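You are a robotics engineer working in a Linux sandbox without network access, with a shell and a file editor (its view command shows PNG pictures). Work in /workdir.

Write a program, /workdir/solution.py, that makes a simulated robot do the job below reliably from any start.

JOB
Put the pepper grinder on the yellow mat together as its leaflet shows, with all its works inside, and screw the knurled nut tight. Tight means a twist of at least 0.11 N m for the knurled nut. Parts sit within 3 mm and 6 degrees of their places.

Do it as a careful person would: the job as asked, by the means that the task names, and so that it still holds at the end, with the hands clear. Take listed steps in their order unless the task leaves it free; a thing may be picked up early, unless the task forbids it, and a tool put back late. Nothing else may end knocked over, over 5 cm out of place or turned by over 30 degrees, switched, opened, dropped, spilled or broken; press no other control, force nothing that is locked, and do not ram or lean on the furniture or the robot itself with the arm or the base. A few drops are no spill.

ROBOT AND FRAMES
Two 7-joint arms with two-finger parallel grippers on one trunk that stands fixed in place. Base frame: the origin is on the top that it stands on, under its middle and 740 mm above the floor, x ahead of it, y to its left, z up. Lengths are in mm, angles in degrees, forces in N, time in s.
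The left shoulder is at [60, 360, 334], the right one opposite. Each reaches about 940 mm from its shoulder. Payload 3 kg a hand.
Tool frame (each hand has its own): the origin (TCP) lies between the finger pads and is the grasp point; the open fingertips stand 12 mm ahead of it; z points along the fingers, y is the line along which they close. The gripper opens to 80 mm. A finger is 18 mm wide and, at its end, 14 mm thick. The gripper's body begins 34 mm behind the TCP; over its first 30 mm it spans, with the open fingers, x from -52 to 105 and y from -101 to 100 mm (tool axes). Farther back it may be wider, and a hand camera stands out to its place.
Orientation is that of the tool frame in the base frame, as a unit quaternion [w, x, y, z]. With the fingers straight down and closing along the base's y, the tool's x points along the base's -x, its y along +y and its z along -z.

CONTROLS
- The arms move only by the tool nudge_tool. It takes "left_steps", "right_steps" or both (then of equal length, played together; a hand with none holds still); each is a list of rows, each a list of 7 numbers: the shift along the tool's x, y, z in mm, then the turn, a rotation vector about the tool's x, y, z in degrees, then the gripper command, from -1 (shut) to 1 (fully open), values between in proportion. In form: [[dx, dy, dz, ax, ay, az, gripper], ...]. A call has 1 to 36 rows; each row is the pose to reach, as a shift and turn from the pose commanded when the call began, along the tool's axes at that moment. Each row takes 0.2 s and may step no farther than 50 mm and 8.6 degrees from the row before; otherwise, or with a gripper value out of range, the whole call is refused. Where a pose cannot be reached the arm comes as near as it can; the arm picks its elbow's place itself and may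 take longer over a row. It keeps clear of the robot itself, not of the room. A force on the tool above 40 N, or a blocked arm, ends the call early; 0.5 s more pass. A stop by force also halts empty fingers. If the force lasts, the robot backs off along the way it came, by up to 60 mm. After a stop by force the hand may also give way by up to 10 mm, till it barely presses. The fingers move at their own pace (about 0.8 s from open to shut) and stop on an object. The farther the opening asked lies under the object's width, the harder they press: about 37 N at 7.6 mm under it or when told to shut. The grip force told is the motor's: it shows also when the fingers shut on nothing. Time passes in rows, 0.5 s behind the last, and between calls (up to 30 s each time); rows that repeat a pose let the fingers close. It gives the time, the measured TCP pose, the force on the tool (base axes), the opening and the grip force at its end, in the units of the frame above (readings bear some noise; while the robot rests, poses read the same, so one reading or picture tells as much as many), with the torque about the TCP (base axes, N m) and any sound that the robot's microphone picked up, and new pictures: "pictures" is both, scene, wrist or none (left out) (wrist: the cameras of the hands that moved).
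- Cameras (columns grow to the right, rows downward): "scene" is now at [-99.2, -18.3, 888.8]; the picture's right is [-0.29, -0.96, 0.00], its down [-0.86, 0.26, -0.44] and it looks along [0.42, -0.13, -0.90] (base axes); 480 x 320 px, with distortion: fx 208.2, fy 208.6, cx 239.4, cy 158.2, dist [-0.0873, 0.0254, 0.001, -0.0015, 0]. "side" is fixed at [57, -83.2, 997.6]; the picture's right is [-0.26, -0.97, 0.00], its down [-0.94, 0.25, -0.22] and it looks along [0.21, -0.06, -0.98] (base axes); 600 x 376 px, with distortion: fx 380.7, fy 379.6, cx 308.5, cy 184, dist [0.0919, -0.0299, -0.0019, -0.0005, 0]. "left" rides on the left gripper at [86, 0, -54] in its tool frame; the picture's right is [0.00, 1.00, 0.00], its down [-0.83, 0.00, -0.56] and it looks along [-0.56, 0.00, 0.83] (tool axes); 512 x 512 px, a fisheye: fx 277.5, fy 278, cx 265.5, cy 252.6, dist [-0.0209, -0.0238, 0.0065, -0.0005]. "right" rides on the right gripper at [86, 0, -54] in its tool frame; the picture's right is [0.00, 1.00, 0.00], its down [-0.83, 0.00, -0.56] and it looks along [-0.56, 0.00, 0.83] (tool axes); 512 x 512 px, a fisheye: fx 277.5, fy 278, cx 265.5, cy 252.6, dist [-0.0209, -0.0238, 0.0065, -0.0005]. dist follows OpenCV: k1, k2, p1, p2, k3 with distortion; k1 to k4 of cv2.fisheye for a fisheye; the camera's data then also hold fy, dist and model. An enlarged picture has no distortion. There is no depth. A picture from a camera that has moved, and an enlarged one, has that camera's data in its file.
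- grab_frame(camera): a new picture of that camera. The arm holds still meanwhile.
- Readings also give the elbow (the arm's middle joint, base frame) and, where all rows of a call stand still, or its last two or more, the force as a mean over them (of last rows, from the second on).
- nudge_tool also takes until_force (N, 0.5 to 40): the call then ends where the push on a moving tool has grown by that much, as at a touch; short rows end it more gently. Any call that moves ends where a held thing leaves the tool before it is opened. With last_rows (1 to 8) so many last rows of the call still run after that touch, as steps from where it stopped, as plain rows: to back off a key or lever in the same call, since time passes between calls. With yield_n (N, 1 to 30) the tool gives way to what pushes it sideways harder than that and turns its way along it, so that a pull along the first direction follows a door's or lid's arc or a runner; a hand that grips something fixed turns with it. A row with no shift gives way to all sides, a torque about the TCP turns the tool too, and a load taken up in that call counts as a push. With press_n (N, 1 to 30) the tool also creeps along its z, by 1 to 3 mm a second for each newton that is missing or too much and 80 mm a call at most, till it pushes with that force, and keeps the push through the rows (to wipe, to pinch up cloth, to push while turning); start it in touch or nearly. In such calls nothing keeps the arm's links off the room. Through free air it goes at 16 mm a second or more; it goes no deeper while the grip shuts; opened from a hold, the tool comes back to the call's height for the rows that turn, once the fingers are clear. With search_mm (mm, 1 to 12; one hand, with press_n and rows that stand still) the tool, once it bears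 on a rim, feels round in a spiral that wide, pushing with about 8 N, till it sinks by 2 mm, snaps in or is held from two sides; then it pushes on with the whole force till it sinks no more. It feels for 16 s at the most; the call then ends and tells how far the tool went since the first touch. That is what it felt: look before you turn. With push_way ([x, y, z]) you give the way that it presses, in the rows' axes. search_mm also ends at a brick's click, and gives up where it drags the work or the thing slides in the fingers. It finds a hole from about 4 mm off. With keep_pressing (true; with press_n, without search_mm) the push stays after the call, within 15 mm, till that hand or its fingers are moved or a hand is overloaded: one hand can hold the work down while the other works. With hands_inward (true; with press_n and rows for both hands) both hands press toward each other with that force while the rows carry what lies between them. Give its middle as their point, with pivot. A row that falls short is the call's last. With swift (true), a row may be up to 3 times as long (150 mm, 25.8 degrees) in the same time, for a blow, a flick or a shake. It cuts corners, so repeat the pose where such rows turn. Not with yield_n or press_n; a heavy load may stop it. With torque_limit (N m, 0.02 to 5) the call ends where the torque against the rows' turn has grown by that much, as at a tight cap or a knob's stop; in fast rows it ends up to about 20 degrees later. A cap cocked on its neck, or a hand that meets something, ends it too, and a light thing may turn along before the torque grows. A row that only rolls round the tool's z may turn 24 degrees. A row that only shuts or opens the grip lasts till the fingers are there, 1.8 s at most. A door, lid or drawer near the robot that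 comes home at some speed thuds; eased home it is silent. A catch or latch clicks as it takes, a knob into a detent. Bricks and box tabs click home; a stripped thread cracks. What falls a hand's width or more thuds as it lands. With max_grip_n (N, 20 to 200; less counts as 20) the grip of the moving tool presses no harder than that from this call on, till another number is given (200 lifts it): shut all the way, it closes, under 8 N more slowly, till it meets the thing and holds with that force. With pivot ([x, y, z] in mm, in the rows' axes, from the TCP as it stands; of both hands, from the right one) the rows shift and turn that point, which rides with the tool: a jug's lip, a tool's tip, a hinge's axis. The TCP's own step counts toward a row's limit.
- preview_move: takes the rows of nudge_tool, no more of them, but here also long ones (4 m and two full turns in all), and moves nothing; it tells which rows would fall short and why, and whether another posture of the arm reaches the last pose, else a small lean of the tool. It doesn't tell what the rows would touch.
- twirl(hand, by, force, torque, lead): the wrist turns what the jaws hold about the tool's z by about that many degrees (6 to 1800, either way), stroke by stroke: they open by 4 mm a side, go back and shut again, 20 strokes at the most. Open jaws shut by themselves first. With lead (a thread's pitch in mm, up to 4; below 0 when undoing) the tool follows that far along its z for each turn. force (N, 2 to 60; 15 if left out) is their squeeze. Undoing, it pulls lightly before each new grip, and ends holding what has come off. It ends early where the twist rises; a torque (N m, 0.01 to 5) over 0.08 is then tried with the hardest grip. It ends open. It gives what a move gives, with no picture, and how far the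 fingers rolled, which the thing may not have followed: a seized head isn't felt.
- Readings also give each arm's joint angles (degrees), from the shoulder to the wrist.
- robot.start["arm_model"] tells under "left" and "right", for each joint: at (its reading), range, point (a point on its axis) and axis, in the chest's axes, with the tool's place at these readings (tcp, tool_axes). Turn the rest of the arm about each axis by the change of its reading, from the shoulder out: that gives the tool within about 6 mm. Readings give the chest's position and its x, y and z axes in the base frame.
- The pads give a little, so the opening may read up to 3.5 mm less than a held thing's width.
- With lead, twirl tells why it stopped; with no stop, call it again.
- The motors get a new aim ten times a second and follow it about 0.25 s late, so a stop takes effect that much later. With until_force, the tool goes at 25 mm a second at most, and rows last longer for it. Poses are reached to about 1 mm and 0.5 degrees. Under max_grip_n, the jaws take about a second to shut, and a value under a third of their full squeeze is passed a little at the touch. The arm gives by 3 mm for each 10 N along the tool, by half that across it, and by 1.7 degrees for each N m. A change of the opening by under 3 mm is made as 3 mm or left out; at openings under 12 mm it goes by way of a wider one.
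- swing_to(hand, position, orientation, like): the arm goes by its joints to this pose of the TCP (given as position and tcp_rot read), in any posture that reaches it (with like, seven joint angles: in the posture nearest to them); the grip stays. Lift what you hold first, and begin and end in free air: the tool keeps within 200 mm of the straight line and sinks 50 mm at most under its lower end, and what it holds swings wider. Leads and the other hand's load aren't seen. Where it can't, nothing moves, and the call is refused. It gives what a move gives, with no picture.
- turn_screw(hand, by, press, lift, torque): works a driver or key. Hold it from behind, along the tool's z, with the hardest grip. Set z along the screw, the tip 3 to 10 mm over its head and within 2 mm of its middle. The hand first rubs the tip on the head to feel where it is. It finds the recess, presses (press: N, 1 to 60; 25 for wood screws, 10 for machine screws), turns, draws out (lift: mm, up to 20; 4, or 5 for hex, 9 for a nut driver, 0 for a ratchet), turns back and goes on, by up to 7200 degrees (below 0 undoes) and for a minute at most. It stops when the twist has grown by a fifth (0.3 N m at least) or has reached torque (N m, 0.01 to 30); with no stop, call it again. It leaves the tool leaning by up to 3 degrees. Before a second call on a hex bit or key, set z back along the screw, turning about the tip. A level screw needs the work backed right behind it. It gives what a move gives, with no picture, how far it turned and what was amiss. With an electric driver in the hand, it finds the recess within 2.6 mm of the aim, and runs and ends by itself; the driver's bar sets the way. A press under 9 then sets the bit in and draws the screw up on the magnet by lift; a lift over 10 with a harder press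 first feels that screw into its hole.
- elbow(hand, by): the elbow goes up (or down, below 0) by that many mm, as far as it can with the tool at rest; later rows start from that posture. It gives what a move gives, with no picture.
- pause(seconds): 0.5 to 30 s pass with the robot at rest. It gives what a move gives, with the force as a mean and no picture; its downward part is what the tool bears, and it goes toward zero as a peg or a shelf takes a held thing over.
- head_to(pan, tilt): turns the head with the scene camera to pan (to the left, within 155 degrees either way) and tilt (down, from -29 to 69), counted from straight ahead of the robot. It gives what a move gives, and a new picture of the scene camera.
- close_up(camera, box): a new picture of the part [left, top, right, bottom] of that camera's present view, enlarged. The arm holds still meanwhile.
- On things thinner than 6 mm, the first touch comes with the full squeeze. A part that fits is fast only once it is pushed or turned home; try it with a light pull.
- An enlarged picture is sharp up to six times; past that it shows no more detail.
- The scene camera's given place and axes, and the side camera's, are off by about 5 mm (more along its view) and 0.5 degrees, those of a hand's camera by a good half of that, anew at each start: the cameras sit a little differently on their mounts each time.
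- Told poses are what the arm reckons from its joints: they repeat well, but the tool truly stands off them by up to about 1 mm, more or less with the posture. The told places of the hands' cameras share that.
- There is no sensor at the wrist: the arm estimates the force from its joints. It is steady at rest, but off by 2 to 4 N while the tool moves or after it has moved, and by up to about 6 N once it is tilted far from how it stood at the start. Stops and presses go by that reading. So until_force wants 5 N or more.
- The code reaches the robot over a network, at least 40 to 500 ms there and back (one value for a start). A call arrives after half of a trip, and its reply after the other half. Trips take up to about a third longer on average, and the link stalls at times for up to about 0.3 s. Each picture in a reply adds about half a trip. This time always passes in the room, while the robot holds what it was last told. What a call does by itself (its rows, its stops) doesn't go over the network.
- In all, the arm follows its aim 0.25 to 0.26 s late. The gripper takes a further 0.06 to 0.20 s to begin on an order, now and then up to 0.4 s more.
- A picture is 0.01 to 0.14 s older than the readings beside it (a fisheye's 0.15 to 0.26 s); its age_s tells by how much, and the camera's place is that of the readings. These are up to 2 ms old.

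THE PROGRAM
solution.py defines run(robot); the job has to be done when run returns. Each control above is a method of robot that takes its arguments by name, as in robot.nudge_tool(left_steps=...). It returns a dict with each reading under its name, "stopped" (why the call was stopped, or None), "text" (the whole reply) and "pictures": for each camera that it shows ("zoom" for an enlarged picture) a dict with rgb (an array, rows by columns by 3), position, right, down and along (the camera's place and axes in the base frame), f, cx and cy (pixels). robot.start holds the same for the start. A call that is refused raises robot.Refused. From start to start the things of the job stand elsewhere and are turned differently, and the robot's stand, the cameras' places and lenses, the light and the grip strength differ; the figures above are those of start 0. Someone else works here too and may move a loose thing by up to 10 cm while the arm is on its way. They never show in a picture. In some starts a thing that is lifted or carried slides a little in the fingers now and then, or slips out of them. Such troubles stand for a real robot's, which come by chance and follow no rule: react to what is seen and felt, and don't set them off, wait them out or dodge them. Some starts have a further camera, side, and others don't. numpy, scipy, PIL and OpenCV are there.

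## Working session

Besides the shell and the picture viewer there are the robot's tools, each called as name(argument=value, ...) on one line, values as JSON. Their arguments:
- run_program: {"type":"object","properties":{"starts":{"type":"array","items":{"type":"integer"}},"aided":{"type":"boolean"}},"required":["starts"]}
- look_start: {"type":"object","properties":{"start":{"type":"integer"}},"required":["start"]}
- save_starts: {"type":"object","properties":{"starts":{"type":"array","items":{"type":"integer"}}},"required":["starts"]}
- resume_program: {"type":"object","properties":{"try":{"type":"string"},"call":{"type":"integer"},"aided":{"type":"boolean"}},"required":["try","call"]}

Start 0 reads:
time_s: 0.0
left_position: [484.9, -11.3, 354.0]
left_tcp_rot: [0.0, 0.0, 1.0, 0.0]
left_ft_force: [0.0, 0.0, 0.0]
left_wrist_torque: [0.0, 0.0, 0.0]
left_opening: 80.0
left_grip_force: 0.0
left_joint angles: [36.4, 2.0, 4.8, 112.8, -0.2, 65.3, 41.3]
left_elbow: [131.1, 299.1, 646.9]
right_position: [430.5, -507.1, 355.8]
right_tcp_rot: [0.0, -0.001, 1.0, 0.0]
right_ft_force: [0.0, 0.0, 0.0]
right_wrist_torque: [0.0, 0.0, 0.0]
right_opening: 80.0
right_grip_force: 0.1
right_joint angles: [-22.2, -27.3, 0.5, 142.7, 0.2, 64.7, -22.0]
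right_elbow: [-5.9, -332.1, 652.9]
chest position: [-0.1, 0.1, 334.0]
chest axes: [[1.0, 0.0004, 0.0], [-0.0004, 1.0, 0.0], [0.0, 0.0, 1.0]]
head pan, tilt: [-16.7, 64.0]
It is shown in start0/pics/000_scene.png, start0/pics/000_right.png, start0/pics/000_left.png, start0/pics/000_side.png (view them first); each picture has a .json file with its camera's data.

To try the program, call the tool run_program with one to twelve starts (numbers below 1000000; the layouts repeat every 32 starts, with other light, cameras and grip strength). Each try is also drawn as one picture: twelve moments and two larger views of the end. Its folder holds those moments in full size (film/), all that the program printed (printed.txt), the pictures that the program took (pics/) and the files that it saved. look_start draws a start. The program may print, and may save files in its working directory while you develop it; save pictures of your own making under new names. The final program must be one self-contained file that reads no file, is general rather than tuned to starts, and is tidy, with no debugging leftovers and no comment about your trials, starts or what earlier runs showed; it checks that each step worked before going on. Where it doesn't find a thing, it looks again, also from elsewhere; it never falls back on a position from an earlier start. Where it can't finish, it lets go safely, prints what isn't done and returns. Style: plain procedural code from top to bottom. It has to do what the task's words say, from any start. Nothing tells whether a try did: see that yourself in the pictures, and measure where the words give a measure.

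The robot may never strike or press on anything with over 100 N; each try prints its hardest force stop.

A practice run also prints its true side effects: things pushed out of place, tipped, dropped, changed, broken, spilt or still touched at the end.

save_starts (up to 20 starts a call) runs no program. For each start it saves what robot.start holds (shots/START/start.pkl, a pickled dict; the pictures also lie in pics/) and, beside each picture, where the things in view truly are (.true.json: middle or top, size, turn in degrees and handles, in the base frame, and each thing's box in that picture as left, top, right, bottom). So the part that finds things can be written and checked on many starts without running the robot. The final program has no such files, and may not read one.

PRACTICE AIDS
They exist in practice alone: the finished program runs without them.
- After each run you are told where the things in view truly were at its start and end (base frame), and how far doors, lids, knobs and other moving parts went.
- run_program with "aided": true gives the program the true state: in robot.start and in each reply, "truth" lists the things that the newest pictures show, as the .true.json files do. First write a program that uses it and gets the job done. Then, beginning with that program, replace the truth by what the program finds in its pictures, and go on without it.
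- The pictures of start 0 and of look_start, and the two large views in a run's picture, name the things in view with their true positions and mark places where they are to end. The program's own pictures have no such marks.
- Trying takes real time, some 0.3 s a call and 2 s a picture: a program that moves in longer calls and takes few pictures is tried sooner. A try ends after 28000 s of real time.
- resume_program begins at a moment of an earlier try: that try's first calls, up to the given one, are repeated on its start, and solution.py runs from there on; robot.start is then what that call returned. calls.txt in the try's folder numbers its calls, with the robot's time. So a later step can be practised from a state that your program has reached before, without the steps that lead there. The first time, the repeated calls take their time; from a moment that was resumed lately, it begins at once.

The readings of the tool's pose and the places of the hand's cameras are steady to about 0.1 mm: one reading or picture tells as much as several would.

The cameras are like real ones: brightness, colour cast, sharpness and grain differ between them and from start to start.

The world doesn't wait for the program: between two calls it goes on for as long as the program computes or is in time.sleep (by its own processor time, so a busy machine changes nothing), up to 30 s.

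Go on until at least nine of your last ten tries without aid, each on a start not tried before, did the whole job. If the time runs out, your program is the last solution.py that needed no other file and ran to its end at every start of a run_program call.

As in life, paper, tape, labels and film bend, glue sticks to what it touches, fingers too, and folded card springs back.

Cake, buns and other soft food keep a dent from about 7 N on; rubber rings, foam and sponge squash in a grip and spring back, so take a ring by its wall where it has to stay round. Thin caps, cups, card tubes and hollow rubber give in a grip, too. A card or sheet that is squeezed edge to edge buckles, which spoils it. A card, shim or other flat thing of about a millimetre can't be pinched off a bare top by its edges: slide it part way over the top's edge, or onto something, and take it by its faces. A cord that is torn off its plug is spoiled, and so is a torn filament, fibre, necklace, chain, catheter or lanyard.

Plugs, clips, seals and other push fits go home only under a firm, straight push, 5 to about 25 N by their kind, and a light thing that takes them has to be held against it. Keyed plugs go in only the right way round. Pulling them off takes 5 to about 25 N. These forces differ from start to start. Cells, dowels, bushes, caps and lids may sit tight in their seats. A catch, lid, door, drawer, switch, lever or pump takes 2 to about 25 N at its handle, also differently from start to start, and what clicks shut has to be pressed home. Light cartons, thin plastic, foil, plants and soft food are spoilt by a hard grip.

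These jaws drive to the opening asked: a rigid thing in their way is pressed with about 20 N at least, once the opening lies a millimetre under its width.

```bash
cd /workdir; ls -laR . | head -50; cat start0/pics/*.json; nproc; free -g; python3 -V
```

```text
.:
total 16
drwxr-xr-x  4 agent agent 4096 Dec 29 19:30 .
drwxr-xr-x 22 root  root  4096 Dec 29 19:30 ..
drwxr-xr-x  2 agent agent 4096 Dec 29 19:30 pics
drwxr-xr-x  3 agent agent 4096 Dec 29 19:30 start0

./pics:
total 8
drwxr-xr-x 2 agent agent 4096 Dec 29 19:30 .
drwxr-xr-x 4 agent agent 4096 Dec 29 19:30 ..

./start0:
total 12
drwxr-xr-x 3 agent agent 4096 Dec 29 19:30 .
drwxr-xr-x 4 agent agent 4096 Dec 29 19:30 ..
drwxr-xr-x 2 agent agent 4096 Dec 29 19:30 pics

./start0/pics:
total 1408
drwxr-xr-x 2 agent agent   4096 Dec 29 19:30 .
drwxr-xr-x 3 agent agent   4096 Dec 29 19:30 ..
-rw-r--r-- 1 agent agent    270 Jan  1  1970 000_left.json
-rw-r--r-- 1 agent agent 415897 Jan  1  1970 000_left.png
-rw-r--r-- 1 agent agent    269 Jan  1  1970 000_right.json
-rw-r--r-- 1 agent agent 398179 Jan  1  1970 000_right.png
-rw-r--r-- 1 agent agent    271 Jan  1  1970 000_scene.json
-rw-r--r-- 1 agent agent 229432 Jan  1  1970 000_scene.png
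-rw-r--r-- 1 agent agent    274 Jan  1  1970 000_side.json
-rw-r--r-- 1 agent agent 360995 Jan  1  1970 000_side.png
{"position": [398.9, -11.6, 408.8], "right": [-0.0011, 1.0, 0.0016], "down": [0.8268, 0.0001, 0.5625], "along": [0.5625, 0.0019, -0.8268], "f": 277.5, "cx": 265.5, "cy": 252.6, "fy": 278.0, "dist": [-0.0209, -0.0238, 0.0065, -0.0005], "model": "fisheye", "age_s": 0.214}{"position": [344.0, -507.3, 410.4], "right": [-0.0027, 1.0, 0.0013], "down": [0.827, 0.0015, 0.5621], "along": [0.5621, 0.0026, -0.827], "f": 277.5, "cx": 265.5, "cy": 252.6, "fy": 278.0, "dist": [-0.0209, -0.0238, 0.0065, -0.0005], "model": "fisheye", "age_s": 0.217}{"position": [-99.2, -18.3, 888.8], "right": [-0.2874, -0.9578, 0.0], "down": [-0.8608, 0.2583, -0.4385], "along": [0.42, -0.126, -0.8987], "f": 208.2, "cx": 239.4, "cy": 158.2, "fy": 208.6, "dist": [-0.0873, 0.0254, 0.001, -0.0015, 0], "model": "radial", "age_s": 0.042}{"position": [57.0, -83.2, 997.6], "right": [-0.2583, -0.9661, 0.0], "down": [-0.9425, 0.252, -0.2196], "along": [0.2122, -0.0567, -0.9756], "f": 380.7, "cx": 308.5, "cy": 184.0, "fy": 379.6, "dist": [0.0919, -0.0299, -0.0019, -0.0005, 0], "model": "radial", "age_s": 0.035}2
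               total        used        free      shared  buff/cache   available
Mem:               3           0           3           0           0           3
Swap:              0           0           0
Python 3.13.15
```

View /workdir/start0/pics/000_scene.png

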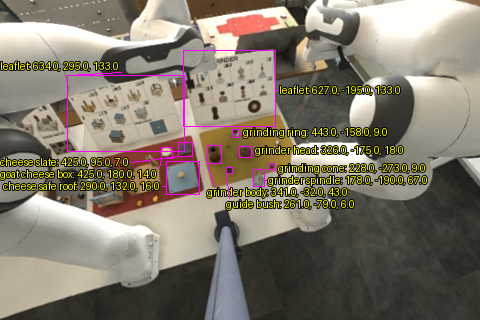

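View /workdir/start0/pics/000_right.png

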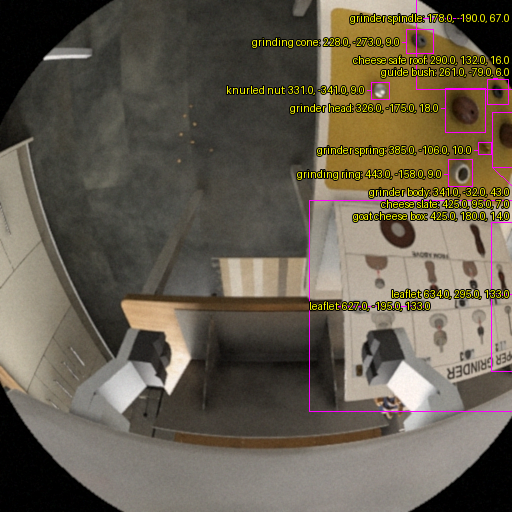

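View /workdir/start0/pics/000_left.png

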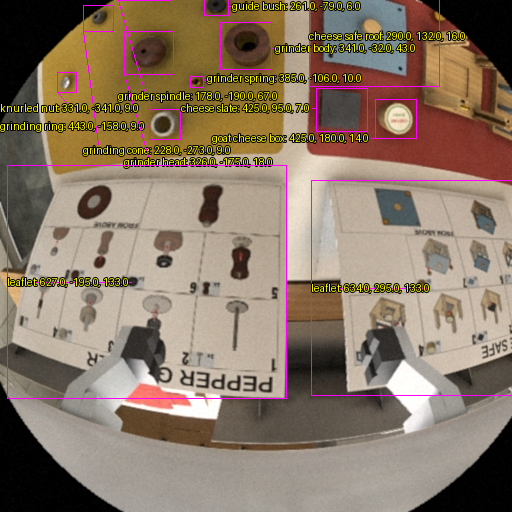

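View /workdir/start0/pics/000_side.png

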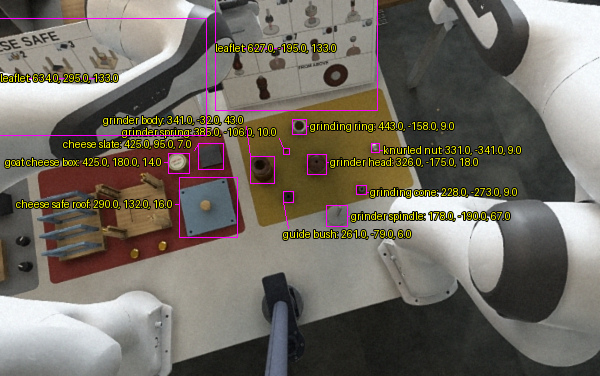

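save_starts(starts=[0,1,2,3,4,5,6,7,8,9,10,11,12,13,14,15])

```text
shots/0: start.pkl, pics/000_scene.true.json, pics/000_right.true.json, pics/000_left.true.json, pics/000_side.true.json
shots/1: start.pkl, pics/000_scene.true.json, pics/000_right.true.json, pics/000_left.true.json, pics/000_side.true.json
shots/2: start.pkl, pics/000_scene.true.json, pics/000_right.true.json, pics/000_left.true.json, pics/000_side.true.json
shots/3: start.pkl, pics/000_scene.true.json, pics/000_right.true.json, pics/000_left.true.json, pics/000_side.true.json
shots/4: start.pkl, pics/000_scene.true.json, pics/000_right.true.json, pics/000_left.true.json, pics/000_side.true.json
shots/5: start.pkl, pics/000_scene.true.json, pics/000_right.true.json, pics/000_left.true.json, pics/000_side.true.json
shots/6: start.pkl, pics/000_scene.true.json, pics/000_right.true.json, pics/000_left.true.json, pics/000_side.true.json
shots/7: start.pkl, pics/000_scene.true.json, pics/000_right.true.json, pics/000_left.true.json, pics/000_side.true.json
shots/8: start.pkl, pics/000_scene.true.json, pics/000_right.true.json, pics/000_left.true.json, pics/000_side.true.json
shots/9: start.pkl, pics/000_scene.true.json, pics/000_right.true.json, pics/000_left.true.json, pics/000_side.true.json
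shots/10: start.pkl, pics/000_scene.true.json, pics/000_right.true.json, pics/000_left.true.json, pics/000_side.true.json
shots/11: start.pkl, pics/000_scene.true.json, pics/000_right.true.json, pics/000_left.true.json, pics/000_side.true.json
shots/12: start.pkl, pics/000_scene.true.json, pics/000_right.true.json, pics/000_left.true.json, pics/000_side.true.json
shots/13: start.pkl, pics/000_scene.true.json, pics/000_right.true.json, pics/000_left.true.json, pics/000_side.true.json
shots/14: start.pkl, pics/000_scene.true.json, pics/000_right.true.json, pics/000_left.true.json, pics/000_side.true.json
shots/15: start.pkl, pics/000_scene.true.json, pics/000_right.true.json, pics/000_left.true.json, pics/000_side.true.json
```

```bash
cd /workdir; ls -R shots/0; for f in shots/0/pics/*.true.json; do echo $f; cat $f; echo; done; python3 -c "
import pickle
d=pickle.load(open('shots/0/start.pkl','rb'))
for k,v in d.items():
    if k=='pictures':
        for c,p in v.items(): print(c,{a:(b if a!='rgb' else b.shape) for a,b in p.items()})
    else: print(k,repr(v))
"; pip list 2>/dev/null
```

```text
shots/0:
pics
start.pkl

shots/0/pics:
000_left.json
000_left.png
000_left.true.json
000_right.json
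000_right.png
000_right.true.json
000_scene.json
000_scene.png
000_scene.true.json
000_side.json
000_side.png
000_side.true.json
shots/0/pics/000_left.true.json
{"time_s": 0.0, "things": [{"name": "grinder spindle", "centre": [178.0, -190.0, 67.0], "size": [54.0, 54.0, 134.0], "yaw": 105.0, "tilt": 0, "foot_top_z": [0.0, 135.0], "box": [118, -35, 171, 0]}, {"name": "grinding cone", "centre": [228.0, -273.0, 9.0], "size": [26.0, 26.0, 17.0], "yaw": 104.0, "tilt": 0, "foot_top_z": [0.0, 17.0], "box": [83, 5, 113, 31]}, {"name": "grinding ring", "centre": [443.0, -158.0, 9.0], "size": [38.0, 38.0, 18.0], "yaw": -150.0, "tilt": 0, "foot_top_z": [0.0, 19.0], "box": [149, 109, 180, 139]}, {"name": "grinder spring", "centre": [385.0, -106.0, 10.0], "size": [14.0, 14.0, 20.0], "yaw": 152.0, "tilt": 0, "foot_top_z": [0.0, 20.0], "box": [190, 76, 203, 87]}, {"name": "grinder body", "centre": [341.0, -32.0, 43.0], "size": [54.0, 54.0, 86.0], "yaw": 149.0, "tilt": 0, "foot_top_z": [0.0, 86.0], "box": [220, 22, 271, 69]}, {"name": "guide bush", "centre": [261.0, -79.0, 6.0], "size": [27.0, 27.0, 11.0], "yaw": 43.0, "tilt": 0, "foot_top_z": [0.0, 11.0], "box": [204, -4, 228, 15]}, {"name": "grinder head", "centre": [326.0, -175.0, 18.0], "size": [52.0, 52.0, 36.0], "yaw": -63.0, "tilt": 0, "foot_top_z": [0.0, 36.0], "box": [124, 31, 173, 74]}, {"name": "knurled nut", "centre": [331.0, -341.0, 9.0], "size": [21.0, 21.0, 17.0], "yaw": -138.0, "tilt": 0, "foot_top_z": [0.0, 17.0], "box": [57, 72, 76, 92]}, {"name": "leaflet", "centre": [627.0, -195.0, 133.0], "size": [420.0, 193.0, 265.0], "yaw": -94.0, "tilt": 0, "foot_top_z": [0.0, 265.0], "box": [7, 165, 286, 398]}, {"name": "cheese slate", "centre": [425.0, 95.0, 7.0], "size": [56.0, 56.0, 13.0], "yaw": -90.0, "tilt": 0, "foot_top_z":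 [0.0, 13.0], "box": [316, 88, 367, 131]}, {"name": "goat cheese box", "centre": [425.0, 180.0, 14.0], "size": [48.0, 48.0, 28.0], "yaw": -80.0, "tilt": 0, "foot_top_z": [0.0, 28.0], "box": [375, 99, 416, 138]}, {"name": "cheese safe roof", "centre": [290.0, 132.0, 16.0], "size": [128.0, 128.0, 32.0], "yaw": -90.0, "tilt": 0, "foot_top_z": [0.0, 32.0], "box": [309, -14, 439, 86]}, {"name": "leaflet", "centre": [634.0, 295.0, 133.0], "size": [420.0, 193.0, 265.0], "yaw": -90.0, "tilt": 0, "foot_top_z": [0.0, 265.0], "box": [311, 180, 548, 395]}]}
shots/0/pics/000_right.true.json
{"time_s": 0.0, "things": [{"name": "grinder spindle", "centre": [178.0, -190.0, 67.0], "size": [54.0, 54.0, 134.0], "yaw": 105.0, "tilt": 0, "foot_top_z": [0.0, 135.0], "box": [416, -15, 530, 89]}, {"name": "grinding cone", "centre": [228.0, -273.0, 9.0], "size": [26.0, 26.0, 17.0], "yaw": 104.0, "tilt": 0, "foot_top_z": [0.0, 17.0], "box": [406, 29, 433, 53]}, {"name": "grinding ring", "centre": [443.0, -158.0, 9.0], "size": [38.0, 38.0, 18.0], "yaw": -150.0, "tilt": 0, "foot_top_z": [0.0, 19.0], "box": [448, 159, 472, 186]}, {"name": "grinder spring", "centre": [385.0, -106.0, 10.0], "size": [14.0, 14.0, 20.0], "yaw": 152.0, "tilt": 0, "foot_top_z": [0.0, 20.0], "box": [478, 142, 491, 154]}, {"name": "grinder body", "centre": [341.0, -32.0, 43.0], "size": [54.0, 54.0, 86.0], "yaw": 149.0, "tilt": 0, "foot_top_z": [0.0, 86.0], "box": [492, 112, 545, 167]}, {"name": "guide bush", "centre": [261.0, -79.0, 6.0], "size": [27.0, 27.0, 11.0], "yaw": 43.0, "tilt": 0, "foot_top_z": [0.0, 11.0], "box": [487, 79, 508, 104]}, {"name": "grinder head", "centre": [326.0, -175.0, 18.0], "size": [52.0, 52.0, 36.0], "yaw": -63.0, "tilt": 0, "foot_top_z": [0.0, 36.0], "box": [445, 88, 485, 132]}, {"name": "knurled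 nut", "centre": [331.0, -341.0, 9.0], "size": [21.0, 21.0, 17.0], "yaw": -138.0, "tilt": 0, "foot_top_z": [0.0, 17.0], "box": [371, 82, 389, 99]}, {"name": "leaflet", "centre": [627.0, -195.0, 133.0], "size": [420.0, 193.0, 265.0], "yaw": -94.0, "tilt": 0, "foot_top_z": [0.0, 265.0], "box": [309, 200, 537, 411]}, {"name": "cheese slate", "centre": [425.0, 95.0, 7.0], "size": [56.0, 56.0, 13.0], "yaw": -90.0, "tilt": 0, "foot_top_z": [0.0, 13.0], "box": [515, 165, 542, 199]}, {"name": "goat cheese box", "centre": [425.0, 180.0, 14.0], "size": [48.0, 48.0, 28.0], "yaw": -80.0, "tilt": 0, "foot_top_z": [0.0, 28.0], "box": [535, 175, 554, 202]}, {"name": "cheese safe roof", "centre": [290.0, 132.0, 16.0], "size": [128.0, 128.0, 32.0], "yaw": -90.0, "tilt": 0, "foot_top_z": [0.0, 32.0], "box": [513, 85, 554, 165]}, {"name": "leaflet", "centre": [634.0, 295.0, 133.0], "size": [420.0, 193.0, 265.0], "yaw": -90.0, "tilt": 0, "foot_top_z": [0.0, 265.0], "box": [491, 222, 563, 371]}]}
shots/0/pics/000_scene.true.json
{"time_s": 0.0, "things": [{"name": "grinder spindle", "centre": [178.0, -190.0, 67.0], "size": [54.0, 54.0, 134.0], "yaw": 105.0, "tilt": 0, "foot_top_z": [0.0, 135.0], "box": [253, 169, 264, 186]}, {"name": "grinding cone", "centre": [228.0, -273.0, 9.0], "size": [26.0, 26.0, 17.0], "yaw": 104.0, "tilt": 0, "foot_top_z": [0.0, 17.0], "box": [269, 163, 274, 169]}, {"name": "grinding ring", "centre": [443.0, -158.0, 9.0], "size": [38.0, 38.0, 18.0], "yaw": -150.0, "tilt": 0, "foot_top_z": [0.0, 19.0], "box": [232, 129, 239, 137]}, {"name": "grinder spring", "centre": [385.0, -106.0, 10.0], "size": [14.0, 14.0, 20.0], "yaw": 152.0, "tilt": 0, "foot_top_z": [0.0, 20.0]}, {"name": "grinder body", "centre": [341.0, -32.0, 43.0], "size": [54.0, 54.0, 86.0], "yaw": 149.0,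 "tilt": 0, "foot_top_z": [0.0, 86.0], "box": [207, 145, 221, 163]}, {"name": "guide bush", "centre": [261.0, -79.0, 6.0], "size": [27.0, 27.0, 11.0], "yaw": 43.0, "tilt": 0, "foot_top_z": [0.0, 11.0], "box": [226, 167, 232, 173]}, {"name": "grinder head", "centre": [326.0, -175.0, 18.0], "size": [52.0, 52.0, 36.0], "yaw": -63.0, "tilt": 0, "foot_top_z": [0.0, 36.0], "box": [239, 146, 251, 157]}, {"name": "knurled nut", "centre": [331.0, -341.0, 9.0], "size": [21.0, 21.0, 17.0], "yaw": -138.0, "tilt": 0, "foot_top_z": [0.0, 17.0]}, {"name": "leaflet", "centre": [627.0, -195.0, 133.0], "size": [420.0, 193.0, 265.0], "yaw": -94.0, "tilt": 0, "foot_top_z": [0.0, 265.0], "box": [183, 50, 275, 126]}, {"name": "cheese slate", "centre": [425.0, 95.0, 7.0], "size": [56.0, 56.0, 13.0], "yaw": -90.0, "tilt": 0, "foot_top_z": [0.0, 13.0], "box": [178, 142, 192, 156]}, {"name": "goat cheese box", "centre": [425.0, 180.0, 14.0], "size": [48.0, 48.0, 28.0], "yaw": -80.0, "tilt": 0, "foot_top_z": [0.0, 28.0], "box": [161, 147, 172, 158]}, {"name": "cheese safe roof", "centre": [290.0, 132.0, 16.0], "size": [128.0, 128.0, 32.0], "yaw": -90.0, "tilt": 0, "foot_top_z": [0.0, 32.0], "box": [166, 161, 199, 194]}, {"name": "leaflet", "centre": [634.0, 295.0, 133.0], "size": [420.0, 193.0, 265.0], "yaw": -90.0, "tilt": 0, "foot_top_z": [0.0, 265.0], "box": [67, 75, 184, 151]}]}
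shots/0/pics/000_side.true.json
{"time_s": 0.0, "things": [{"name": "grinder spindle", "centre": [178.0, -190.0, 67.0], "size": [54.0, 54.0, 134.0], "yaw": 105.0, "tilt": 0, "foot_top_z": [0.0, 135.0], "box": [326, 205, 347, 226]}, {"name": "grinding cone", "centre": [228.0, -273.0, 9.0], "size": [26.0, 26.0, 17.0], "yaw": 104.0, "tilt": 0, "foot_top_z": [0.0, 17.0], "box": [356, 185, 366, 194]}, {"name": "grinding ring", "centre": [443.0, -158.0, 9.0], "size": [38.0, 38.0, 18.0], "yaw": -150.0, "tilt": 0, "foot_top_z": [0.0, 19.0], "box": [292, 119, 306, 134]}, {"name": "grinder spring", "centre": [385.0, -106.0, 10.0], "size": [14.0, 14.0, 20.0], "yaw": 152.0, "tilt": 0, "foot_top_z": [0.0, 20.0], "box": [283, 148, 289, 154]}, {"name": "grinder body", "centre": [341.0, -32.0, 43.0], "size": [54.0, 54.0, 86.0], "yaw": 149.0, "tilt": 0, "foot_top_z": [0.0, 86.0], "box": [250, 156, 274, 183]}, {"name": "guide bush", "centre": [261.0, -79.0, 6.0], "size": [27.0, 27.0, 11.0], "yaw": 43.0, "tilt": 0, "foot_top_z": [0.0, 11.0], "box": [283, 191, 293, 202]}, {"name": "grinder head", "centre": [326.0, -175.0, 18.0], "size": [52.0, 52.0, 36.0], "yaw": -63.0, "tilt": 0, "foot_top_z": [0.0, 36.0], "box": [307, 154, 326, 174]}, {"name": "knurled nut", "centre": [331.0, -341.0, 9.0], "size": [21.0, 21.0, 17.0], "yaw": -138.0, "tilt": 0, "foot_top_z": [0.0, 17.0], "box": [371, 143, 379, 152]}, {"name": "leaflet", "centre": [627.0, -195.0, 133.0], "size": [420.0, 193.0, 265.0], "yaw": -94.0, "tilt": 0, "foot_top_z": [0.0, 265.0], "box": [215, -11, 377, 110]}, {"name": "cheese slate", "centre": [425.0, 95.0, 7.0], "size": [56.0, 56.0, 13.0], "yaw": -90.0, "tilt": 0, "foot_top_z": [0.0, 13.0], "box": [198, 143, 223, 169]}, {"name": "goat cheese box", "centre": [425.0, 180.0, 14.0], "size":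 [48.0, 48.0, 28.0], "yaw": -80.0, "tilt": 0, "foot_top_z": [0.0, 28.0], "box": [168, 153, 189, 173]}, {"name": "cheese safe roof", "centre": [290.0, 132.0, 16.0], "size": [128.0, 128.0, 32.0], "yaw": -90.0, "tilt": 0, "foot_top_z": [0.0, 32.0], "box": [179, 177, 237, 237]}, {"name": "leaflet", "centre": [634.0, 295.0, 133.0], "size": [420.0, 193.0, 265.0], "yaw": -90.0, "tilt": 0, "foot_top_z": [0.0, 265.0], "box": [-12, 18, 206, 135]}]}
stopped None
text 'time_s: 0.0\nleft_position: [484.9, -11.3, 354.0]\nleft_tcp_rot: [0.0, 0.0, 1.0, 0.0]\nleft_ft_force: [0.0, 0.0, 0.0]\nleft_wrist_torque: [0.0, 0.0, 0.0]\nleft_opening: 80.0\nleft_grip_force: 0.0\nleft_joint angles: [36.4, 2.0, 4.8, 112.8, -0.2, 65.3, 41.3]\nleft_elbow: [131.1, 299.1, 646.9]\nright_position: [430.5, -507.1, 355.8]\nright_tcp_rot: [0.0, -0.001, 1.0, 0.0]\nright_ft_force: [0.0, 0.0, 0.0]\nright_wrist_torque: [0.0, 0.0, 0.0]\nright_opening: 80.0\nright_grip_force: 0.1\nright_joint angles: [-22.2, -27.3, 0.5, 142.7, 0.2, 64.7, -22.0]\nright_elbow: [-5.9, -332.1, 652.9]\nchest position: [-0.1, 0.1, 334.0]\nchest axes: [[1.0, 0.0004, 0.0], [-0.0004, 1.0, 0.0], [0.0, 0.0, 1.0]]\nhead pan, tilt: [-16.7, 64.0]'
time_s 0.0
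left_position [484.9, -11.3, 354.0]
left_tcp_rot [0.0, 0.0, 1.0, 0.0]
left_ft_force [0.0, 0.0, 0.0]
left_wrist_torque [0.0, 0.0, 0.0]
left_opening 80.0
left_grip_force 0.0
left_joint angles [36.4, 2.0, 4.8, 112.8, -0.2, 65.3, 41.3]
left_elbow [131.1, 299.1, 646.9]
right_position [430.5, -507.1, 355.8]
right_tcp_rot [0.0, -0.001, 1.0, 0.0]
right_ft_force [0.0, 0.0, 0.0]
right_wrist_torque [0.0, 0.0, 0.0]
right_opening 80.0
right_grip_force 0.1
right_joint angles [-22.2, -27.3, 0.5, 142.7, 0.2, 64.7, -22.0]
right_elbow [-5.9, -332.1, 652.9]
chest position [-0.1, 0.1, 334.0]
chest axes [[1.0, 0.0004, 0.0], [-0.0004, 1.0, 0.0], [0.0, 0.0, 1.0]]
head pan, tilt [-16.7, 64.0]
scene {'position': array([-99.2, -18.3, 888.8]), 'right': array([-0.2874, -0.9578,  0.    ]), 'down': array([-0.8608,  0.2583, -0.4385]), 'along': array([ 0.42  , -0.126 , -0.8987]), 'f': 208.2, 'cx': 239.4, 'cy': 158.2, 'fy': 208.6, 'dist': array([-0.0873,  0.0254,  0.001 , -0.0015,  0.    ]), 'model': 'radial', 'age_s': 0.042, 'rgb': (320, 480, 3)}
right {'position': array([ 344. , -507.3,  410.4]), 'right': array([-0.0027,  1.    ,  0.0013]), 'down': array([0.827 , 0.0015, 0.5621]), 'along': array([ 0.5621,  0.0026, -0.827 ]), 'f': 277.5, 'cx': 265.5, 'cy': 252.6, 'fy': 278.0, 'dist': array([-0.0209, -0.0238,  0.0065, -0.0005]), 'model': 'fisheye', 'age_s': 0.217, 'rgb': (512, 512, 3)}
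left {'position': array([398.9, -11.6, 408.8]), 'right': array([-0.0011,  1.    ,  0.0016]), 'down': array([8.268e-01, 1.000e-04, 5.625e-01]), 'along': array([ 0.5625,  0.0019, -0.8268]), 'f': 277.5, 'cx': 265.5, 'cy': 252.6, 'fy': 278.0, 'dist': array([-0.0209, -0.0238,  0.0065, -0.0005]), 'model': 'fisheye', 'age_s': 0.214, 'rgb': (512, 512, 3)}
side {'position': array([ 57. , -83.2, 997.6]), 'right': array([-0.2583, -0.9661,  0.    ]), 'down': array([-0.9425,  0.252 , -0.2196]), 'along': array([ 0.2122, -0.0567, -0.9756]), 'f': 380.7, 'cx': 308.5, 'cy': 184.0, 'fy': 379.6, 'dist': array([ 0.0919, -0.0299, -0.0019, -0.0005,  0.    ]), 'model': 'radial', 'age_s': 0.035, 'rgb': (376, 600, 3)}
arm_model {'left': {'at': [36.41, 1.98, 4.82, 112.8, -0.19, 65.26, 41.29], 'range': [[-164.0, 164.0], [-99.0, 99.0], [-164.0, 164.0], [6.0, 174.0], [-164.0, 164.0], [-33.0, 179.0], [-209.0, 119.0]], 'point': [[60.0, 360.0, 0.0], [60.0, 360.0, 0.0], [68.8, 353.5, 315.8], [130.8, 299.2, 313.0], [418.8, 46.4, 227.1], [418.8, 46.4, 227.1], [484.9, -11.7, 120.0]], 'axis': [[0.0, 0.0, -1.0], [0.5936, 0.8047, 0.0], [-0.0278, 0.0205, -0.9994], [0.6591, 0.752, -0.0029], [-0.6821, 0.5994, 0.4189], [0.6602, 0.7511, 0.0002], [0.0002, -0.0004, 1.0]], 'slides': [False, False, False, False, False, False, False], 'tcp': [484.9, -11.6, 20.0], 'tool_axes': [[-1.0, 0.0004, 0.0002], [0.0004, 1.0, 0.0004], [-0.0002, 0.0004, -1.0]]}, 'right': {'at': [-22.23, -27.33, 0.49, 142.68, 0.22, 64.66, -21.96], 'range': [[-164.0, 164.0], [-99.0, 99.0], [-164.0, 164.0], [6.0, 174.0], [-164.0, 164.0], [-33.0, 179.0], [-209.0, 119.0]], 'point': [[60.0, -360.0, 0.0], [60.0, -360.0, 0.0], [-74.3, -305.1, 280.8], [-6.2, -332.2, 318.6], [348.7, -474.5, 228.8], [348.7, -474.5, 228.8], [430.3, -507.3, 121.7]], 'axis': [[0.0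, 0.0, 1.0], [0.3784, 0.9257, 0.0], [-0.425, 0.1737, 0.8884], [0.3713, 0.9285, -0.004], [0.8385, -0.3371, -0.4282], [0.3728, 0.9279, -0.0004], [-0.0004, -0.0003, -1.0]], 'slides': [False, False, False, False, False, False, False], 'tcp': [430.3, -507.3, 21.7], 'tool_axes': [[-1.0, -0.0013, 0.0004], [-0.0013, 1.0, -0.0003], [-0.0004, -0.0003, -1.0]]}}
```

```bash
cd /workdir; cat > summ.py <<'E'
import json,glob,pickle,sys,os
for s in sorted(int(os.path.basename(p)) for p in glob.glob('shots/*')):
    T={}
    for f in glob.glob(f'shots/{s}/pics/*.true.json'):
        for t in json.load(open(f))['things']:
            T[(t['name'],tuple(t['centre']))]=t
    d=pickle.load(open(f'shots/{s}/start.pkl','rb'))
    print(s,d['left_position'],d['right_position'],d['chest position'],d['head pan, tilt'],list(d['pictures']), d['pictures']['scene']['position'])
    for k,t in sorted(T.items()):
        print('   ',t['name'],t['centre'],t['size'],t['yaw'],t['tilt'])
E
python3 summ.py | head -150; python3 -c "
from PIL import Image
import numpy as np,pickle
ims=[]
for s in range(16):
    d=pickle.load(open(f'shots/{s}/start.pkl','rb'))
    ims.append(d['pictures']['scene']['rgb'])
Image.fromarray(np.vstack([np.hstack(ims[i*4:i*4+4]) for i in range(4)])).save('m.png')
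"
```

```text
0 [484.9, -11.3, 354.0] [430.5, -507.1, 355.8] [-0.1, 0.1, 334.0] [-16.7, 64.0] ['scene', 'right', 'left', 'side'] [-99.2 -18.3 888.8]
    cheese safe roof [290.0, 132.0, 16.0] [128.0, 128.0, 32.0] -90.0 0
    cheese slate [425.0, 95.0, 7.0] [56.0, 56.0, 13.0] -90.0 0
    goat cheese box [425.0, 180.0, 14.0] [48.0, 48.0, 28.0] -80.0 0
    grinder body [341.0, -32.0, 43.0] [54.0, 54.0, 86.0] 149.0 0
    grinder head [326.0, -175.0, 18.0] [52.0, 52.0, 36.0] -63.0 0
    grinder spindle [178.0, -190.0, 67.0] [54.0, 54.0, 134.0] 105.0 0
    grinder spring [385.0, -106.0, 10.0] [14.0, 14.0, 20.0] 152.0 0
    grinding cone [228.0, -273.0, 9.0] [26.0, 26.0, 17.0] 104.0 0
    grinding ring [443.0, -158.0, 9.0] [38.0, 38.0, 18.0] -150.0 0
    guide bush [261.0, -79.0, 6.0] [27.0, 27.0, 11.0] 43.0 0
    knurled nut [331.0, -341.0, 9.0] [21.0, 21.0, 17.0] -138.0 0
    leaflet [627.0, -195.0, 133.0] [420.0, 193.0, 265.0] -94.0 0
    leaflet [634.0, 295.0, 133.0] [420.0, 193.0, 265.0] -90.0 0
1 [636.3, -59.8, 292.3] [386.9, -539.7, 317.6] [-0.0, -0.0, 334.2] [-8.8, 63.6] ['scene', 'right', 'left', 'side'] [-96.6  -9.8 889.3]
    cheese slate [425.0, 95.0, 7.0] [56.0, 56.0, 13.0] -90.0 0
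    goat cheese box [425.0, 180.0, 14.0] [48.0, 48.0, 28.0] -80.0 0
    grinder body [172.0, -98.0, 43.0] [54.0, 54.0, 86.0] 11.0 0
    grinder head [336.0, -281.0, 18.0] [52.0, 52.0, 36.0] -112.0 0
    grinder spindle [452.0, -218.0, 67.0] [54.0, 54.0, 134.0] -98.0 0
    grinder spring [419.0, -290.0, 10.0] [14.0, 14.0, 20.0] 32.0 0
    grinding cone [160.0, -256.0, 9.0] [26.0, 26.0, 17.0] -76.0 0
    grinding ring [290.0, -124.0, 9.0] [38.0, 38.0, 18.0] 81.0 0
    guide bush [435.0, -100.0, 6.0] [27.0, 27.0, 11.0] -82.0 0
    knurled nut [266.0, -192.0, 9.0] [21.0, 21.0, 17.0] 31.0 0
    leaflet [634.0, 295.0, 133.0] [420.0, 193.0, 265.0] -90.0 0
    leaflet [636.0, -200.0, 133.0] [420.0, 193.0, 265.0] -88.0 0
    leaflet [951.0, 105.0, 133.0] [420.0, 193.0, 265.0] 90.0 0
2 [593.3, -28.6, 316.2] [390.7, -559.8, 356.6] [0.1, 0.1, 334.0] [-48.4, 56.6] ['scene', 'right', 'left', 'side'] [-112.   -54.2  897.7]
    cheese safe roof [290.0, 32.0, 16.0] [128.0, 128.0, 32.0] -90.0 0
    cheese slate [425.0, -5.0, 7.0] [56.0, 56.0, 13.0] -90.0 0
    goat cheese box [425.0, 80.0, 14.0] [48.0, 48.0, 28.0] -80.0 0
    grinder body [452.0, -348.0, 43.0] [54.0, 54.0, 86.0] -88.0 0
    grinder head [249.0, -429.0, 18.0] [52.0, 52.0, 36.0] -42.0 0
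    grinder spindle [257.0, -257.0, 67.0] [54.0, 54.0, 134.0] 83.0 0
    grinder spring [288.0, -135.0, 10.0] [14.0, 14.0, 20.0] -5.0 0
    grinding cone [374.0, -383.0, 9.0] [26.0, 26.0, 17.0] 131.0 0
    grinding ring [421.0, -452.0, 9.0] [38.0, 38.0, 18.0] 75.0 0
    guide bush [356.0, -279.0, 6.0] [27.0, 27.0, 11.0] 93.0 0
    knurled nut [373.0, -219.0, 9.0] [21.0, 21.0, 17.0] 7.0 0
    leaflet [634.0, 195.0, 133.0] [420.0, 193.0, 265.0] -90.0 0
    leaflet [637.0, -288.0, 133.0] [420.0, 193.0, 265.0] -91.0 0
    leaflet [951.0, 5.0, 133.0] [420.0, 193.0, 265.0] 90.0 0
3 [576.3, -85.7, 304.7] [329.9, -494.9, 348.1] [-0.0, -0.0, 334.1] [-15.6, 67.8] ['scene', 'right', 'left', 'side'] [-103.7  -15.8  884.8]
    cheese slate [425.0, 95.0, 7.0] [56.0, 56.0, 13.0] -90.0 0
    goat cheese box [425.0, 180.0, 14.0] [48.0, 48.0, 28.0] -80.0 0
    grinder body [111.0, -80.0, 43.0] [54.0, 54.0, 86.0] 107.0 0
    grinder head [344.0, -192.0, 18.0] [52.0, 52.0, 36.0] 85.0 0
    grinder spindle [252.0, -229.0, 67.0] [54.0, 54.0, 134.0] 41.0 0
    grinder spring [315.0, -76.0, 10.0] [14.0, 14.0, 20.0] 106.0 0
    grinding cone [304.0, -127.0, 9.0] [26.0, 26.0, 17.0] -97.0 0
    grinding ring [417.0, -96.0, 9.0] [38.0, 38.0, 18.0] 19.0 0
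    guide bush [321.0, -346.0, 6.0] [27.0, 27.0, 11.0] 17.0 0
    knurled nut [325.0, -297.0, 9.0] [21.0, 21.0, 17.0] 5.0 0
    leaflet [626.0, -193.0, 133.0] [420.0, 193.0, 265.0] -90.0 0
    leaflet [634.0, 295.0, 133.0] [420.0, 193.0, 265.0] -90.0 0
4 [654.7, -17.4, 301.1] [448.9, -447.3, 346.1] [-0.1, 0.0, 334.1] [-9.4, 62.3] ['scene', 'right', 'left', 'side'] [-95.3 -10.7 890.7]
    cheese slate [425.0, 95.0, 7.0] [56.0, 56.0, 13.0] -90.0 0
    goat cheese box [425.0, 180.0, 14.0] [48.0, 48.0, 28.0] -80.0 0
    grinder body [298.0, -133.0, 43.0] [54.0, 54.0, 86.0] -116.0 0
    grinder head [420.0, -26.0, 18.0] [52.0, 52.0, 36.0] -15.0 0
    grinder spindle [402.0, -232.0, 67.0] [54.0, 54.0, 134.0] 110.0 0
    grinder spring [439.0, -149.0, 10.0] [14.0, 14.0, 20.0] 97.0 0
    grinding cone [187.0, -126.0, 9.0] [26.0, 26.0, 17.0] 123.0 0
    grinding ring [222.0, -253.0, 9.0] [38.0, 38.0, 18.0] 0.0 0
    guide bush [302.0, -305.0, 6.0] [27.0, 27.0, 11.0] 99.0 0
    knurled nut [193.0, -312.0, 9.0] [21.0, 21.0, 17.0] -40.0 0
    leaflet [625.0, -166.0, 133.0] [420.0, 193.0, 265.0] -91.0 0
    leaflet [634.0, 295.0, 133.0] [420.0, 193.0, 265.0] -90.0 0
    leaflet [951.0, 105.0, 133.0] [420.0, 193.0, 265.0] 90.0 0
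5 [633.3, -56.8, 276.7] [471.1, -485.8, 361.7] [-0.1, 0.1, 334.1] [-15.6, 60.2] ['scene', 'right', 'left', 'side'] [-94.4 -18.4 893.2]
    cheese slate [425.0, 95.0, 7.0] [56.0, 56.0, 13.0] -90.0 0
    goat cheese box [425.0, 180.0, 14.0] [48.0, 48.0, 28.0] -80.0 0
    grinder body [392.0, 12.0, 43.0] [54.0, 54.0, 86.0] -77.0 0
    grinder head [289.0, -364.0, 18.0] [52.0, 52.0, 36.0] 46.0 0
    grinder spindle [454.0, -233.0, 67.0] [54.0, 54.0, 134.0] -18.0 0
    grinder spring [214.0, -269.0, 10.0] [14.0, 14.0, 20.0] -152.0 0
    grinding cone [464.0, -168.0, 9.0] [26.0, 26.0, 17.0] 87.0 0
    grinding ring [325.0, -152.0, 9.0] [38.0, 38.0, 18.0] 99.0 0
    guide bush [459.0, -318.0, 6.0] [27.0, 27.0, 11.0] -146.0 0
    knurled nut [313.0, -264.0, 9.0] [21.0, 21.0, 17.0] 88.0 0
    leaflet [622.0, -160.0, 133.0] [420.0, 193.0, 265.0] -92.0 0
    leaflet [634.0, 295.0, 133.0] [420.0, 193.0, 265.0] -90.0 0
    leaflet [951.0, 105.0, 133.0] [420.0, 193.0, 265.0] 90.0 0
6 [585.0, -77.9, 319.3] [357.1, -478.3, 274.6] [-0.1, 0.1, 334.1] [-22.3, 62.6] ['scene', 'right', 'left', 'side'] [-99.6 -24.7 890.4]
    cheese slate [425.0, 95.0, 7.0] [56.0, 56.0, 13.0] -90.0 0
    goat cheese box [425.0, 180.0, 14.0] [48.0, 48.0, 28.0] -80.0 0
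    grinder body [165.0, -126.0, 43.0] [54.0, 54.0, 86.0] 140.0 0
    grinder head [440.0, -54.0, 18.0] [52.0, 52.0, 36.0] 104.0 0
    grinder spindle [441.0, -198.0, 67.0] [54.0, 54.0, 134.0] 134.0 0
    grinder spring [266.0, -253.0, 10.0] [14.0, 14.0, 20.0] -96.0 0
    grinding cone [252.0, -357.0, 9.0] [26.0, 26.0, 17.0] -52.0 0
    grinding ring [457.0, -378.0, 9.0] [38.0, 38.0, 18.0] 72.0 0
    guide bush [332.0, -355.0, 6.0] [27.0, 27.0, 11.0] -77.0 0
    knurled nut [213.0, -264.0, 9.0] [21.0, 21.0, 17.0] -80.0 0
    leaflet [625.0, -180.0, 133.0] [420.0, 193.0, 265.0] -91.0 0
    leaflet [634.0, 295.0, 133.0] [420.0, 193.0, 265.0] -90.0 0
7 [610.7, 86.7, 264.5] [414.1, -455.3, 262.8] [-0.1, 0.2, 333.9] [-24.0, 64.2] ['scene', 'right', 'left', 'side'] [-102.3  -25.7  888.7]
    cheese safe frame [328.0, 295.0, 57.0] [128.0, 128.0, 114.0] -90.0 0
    cheese safe roof [290.0, 132.0, 16.0] [128.0, 128.0, 32.0] -90.0 0
    cheese slate [425.0, 95.0, 7.0] [56.0, 56.0, 13.0] -90.0 0
    goat cheese box [425.0, 180.0, 14.0] [48.0, 48.0, 28.0] -80.0 0
    grinder body [302.0, -63.0, 43.0] [54.0, 54.0, 86.0] -77.0 0
    grinder head [236.0, -217.0, 18.0] [52.0, 52.0, 36.0] -17.0 0
    grinder spindle [453.0, -83.0, 67.0] [54.0, 54.0, 134.0] 13.0 0
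    grinder spring [436.0, -139.0, 10.0] [14.0, 14.0, 20.0] -94.0 0
    grinding cone [444.0, -256.0, 9.0] [26.0, 26.0, 17.0] 20.0 0
    grinding ring [307.0, -205.0, 9.0] [38.0, 38.0, 18.0] 77.0 0
    guide bush [188.0, -63.0, 6.0] [27.0, 27.0, 11.0] -174.0 0
    knurled nut [386.0, -292.0, 9.0] [21.0, 21.0, 17.0] -175.0 0
    leaflet [634.0, 295.0, 133.0] [420.0, 193.0, 265.0] -90.0 0
    leaflet [638.0, -161.0, 133.0] [420.0, 193.0, 265.0] -90.0 0
    leaflet [951.0, 105.0, 133.0] [420.0, 193.0, 265.0] 90.0 0
8 [557.8, -48.1, 305.7] [333.4, -512.0, 264.8] [-0.1, -0.1, 334.0] [-64.4, 56.0] ['scene', 'right', 'left', 'side'] [-128.4  -65.9  898.4]
    cheese safe frame [328.0, -5.0, 57.0] [128.0, 128.0, 114.0] -90.0 0
    cheese slate [425.0, -205.0, 7.0] [56.0, 56.0, 13.0] -90.0 0
    gauze panel [304.0, 150.0, 48.0] [95.0, 7.0, 85.0] -90.0 0
    gauze panel [346.0, 150.0, 48.0] [95.0, 7.0, 85.0] -90.0 0
    gauze panel [388.0, 150.0, 48.0] [95.0, 7.0, 85.0] -90.0 0
    goat cheese box [425.0, -120.0, 14.0] [48.0, 48.0, 28.0] -80.0 0
    grinder body [351.0, -481.0, 43.0] [54.0, 54.0, 86.0] 22.0 0
    grinder head [438.0, -437.0, 18.0] [52.0, 52.0, 36.0] -63.0 0
    grinder spindle [195.0, -631.0, 67.0] [54.0, 54.0, 134.0] -170.0 0
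    grinder spring [300.0, -283.0, 10.0] [14.0, 14.0, 20.0] 96.0 0
    grinding cone [389.0, -569.0, 9.0] [26.0, 26.0, 17.0] 58.0 0
    grinding ring [314.0, -384.0, 9.0] [38.0, 38.0, 18.0] -136.0 0
    guide bush [477.0, -580.0, 6.0] [27.0, 27.0, 11.0] -83.0 0
    knurled nut [270.0, -662.0, 9.0] [21.0, 21.0, 17.0] 13.0 0
    leaflet [630.0, -450.0, 133.0] [420.0, 193.0, 265.0] -87.0 0
    leaflet [634.0, -5.0, 133.0] [420.0, 193.0, 265.0] -90.0 0
9 [548.7, -110.6, 314.4] [297.4, -441.0, 325.1] [-0.0, -0.1, 334.0] [-14.6, 61.2] ['scene', 'right', 'left', 'side'] [-95.2 -16.9 892.1]
    cheese slate [425.0, 95.0, 7.0] [56.0, 56.0, 13.0] -90.0 0
    goat cheese box [425.0, 180.0, 14.0] [48.0, 48.0, 28.0] -80.0 0
    grinder body [320.0, -84.0, 43.0] [54.0, 54.0, 86.0] -100.0 0
    grinder head [397.0, -250.0, 18.0] [52.0, 52.0, 36.0] 55.0 0
    grinder spindle [281.0, -245.0, 67.0] [54.0, 54.0, 134.0] -147.0 0
    grinder spring [267.0, -145.0, 10.0] [14.0, 14.0, 20.0] -165.0 0
    grinding cone [327.0, -159.0, 9.0] [26.0, 26.0, 17.0] 154.0 0
    grinding ring [481.0, -283.0, 9.0] [38.0, 38.0, 18.0] 30.0 0
    guide bush [279.0, -315.0, 6.0] [27.0, 27.0, 11.0] 97.0 0
    knurled nut [256.0, -61.0, 9.0] [21.0, 21.0, 17.0] -135.0 0
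    leaflet [637.0, -197.0, 133.0] [420.0, 193.0, 265.0] -92.0 0
10 [637.5, 24.4, 288.1] [466.9, -515.1, 309.8] [0.1, 0.0, 334.0] [-8.2, 64.3] ['scene', 'right', 'left', 'side'] [-97.6  -9.1 888.6]
    cheese slate [425.0, 95.0, 7.0] [56.0, 56.0, 13.0] -90.0 0
    goat cheese box [425.0, 180.0, 14.0] [48.0, 48.0, 28.0] -80.0 0
    grinder body [431.0, -253.0, 43.0] [54.0, 54.0, 86.0] 103.0 0
    grinder head [349.0, -283.0, 18.0] [52.0, 52.0, 36.0] -97.0 0
    grinder spindle [402.0, -119.0, 67.0] [54.0, 54.0, 134.0] 158.0 0
    grinder spring [205.0, -257.0, 10.0] [14.0, 14.0, 20.0] 69.0 0
    grinding cone [470.0, -7.0, 9.0] [26.0, 26.0, 17.0] 175.0 0
```

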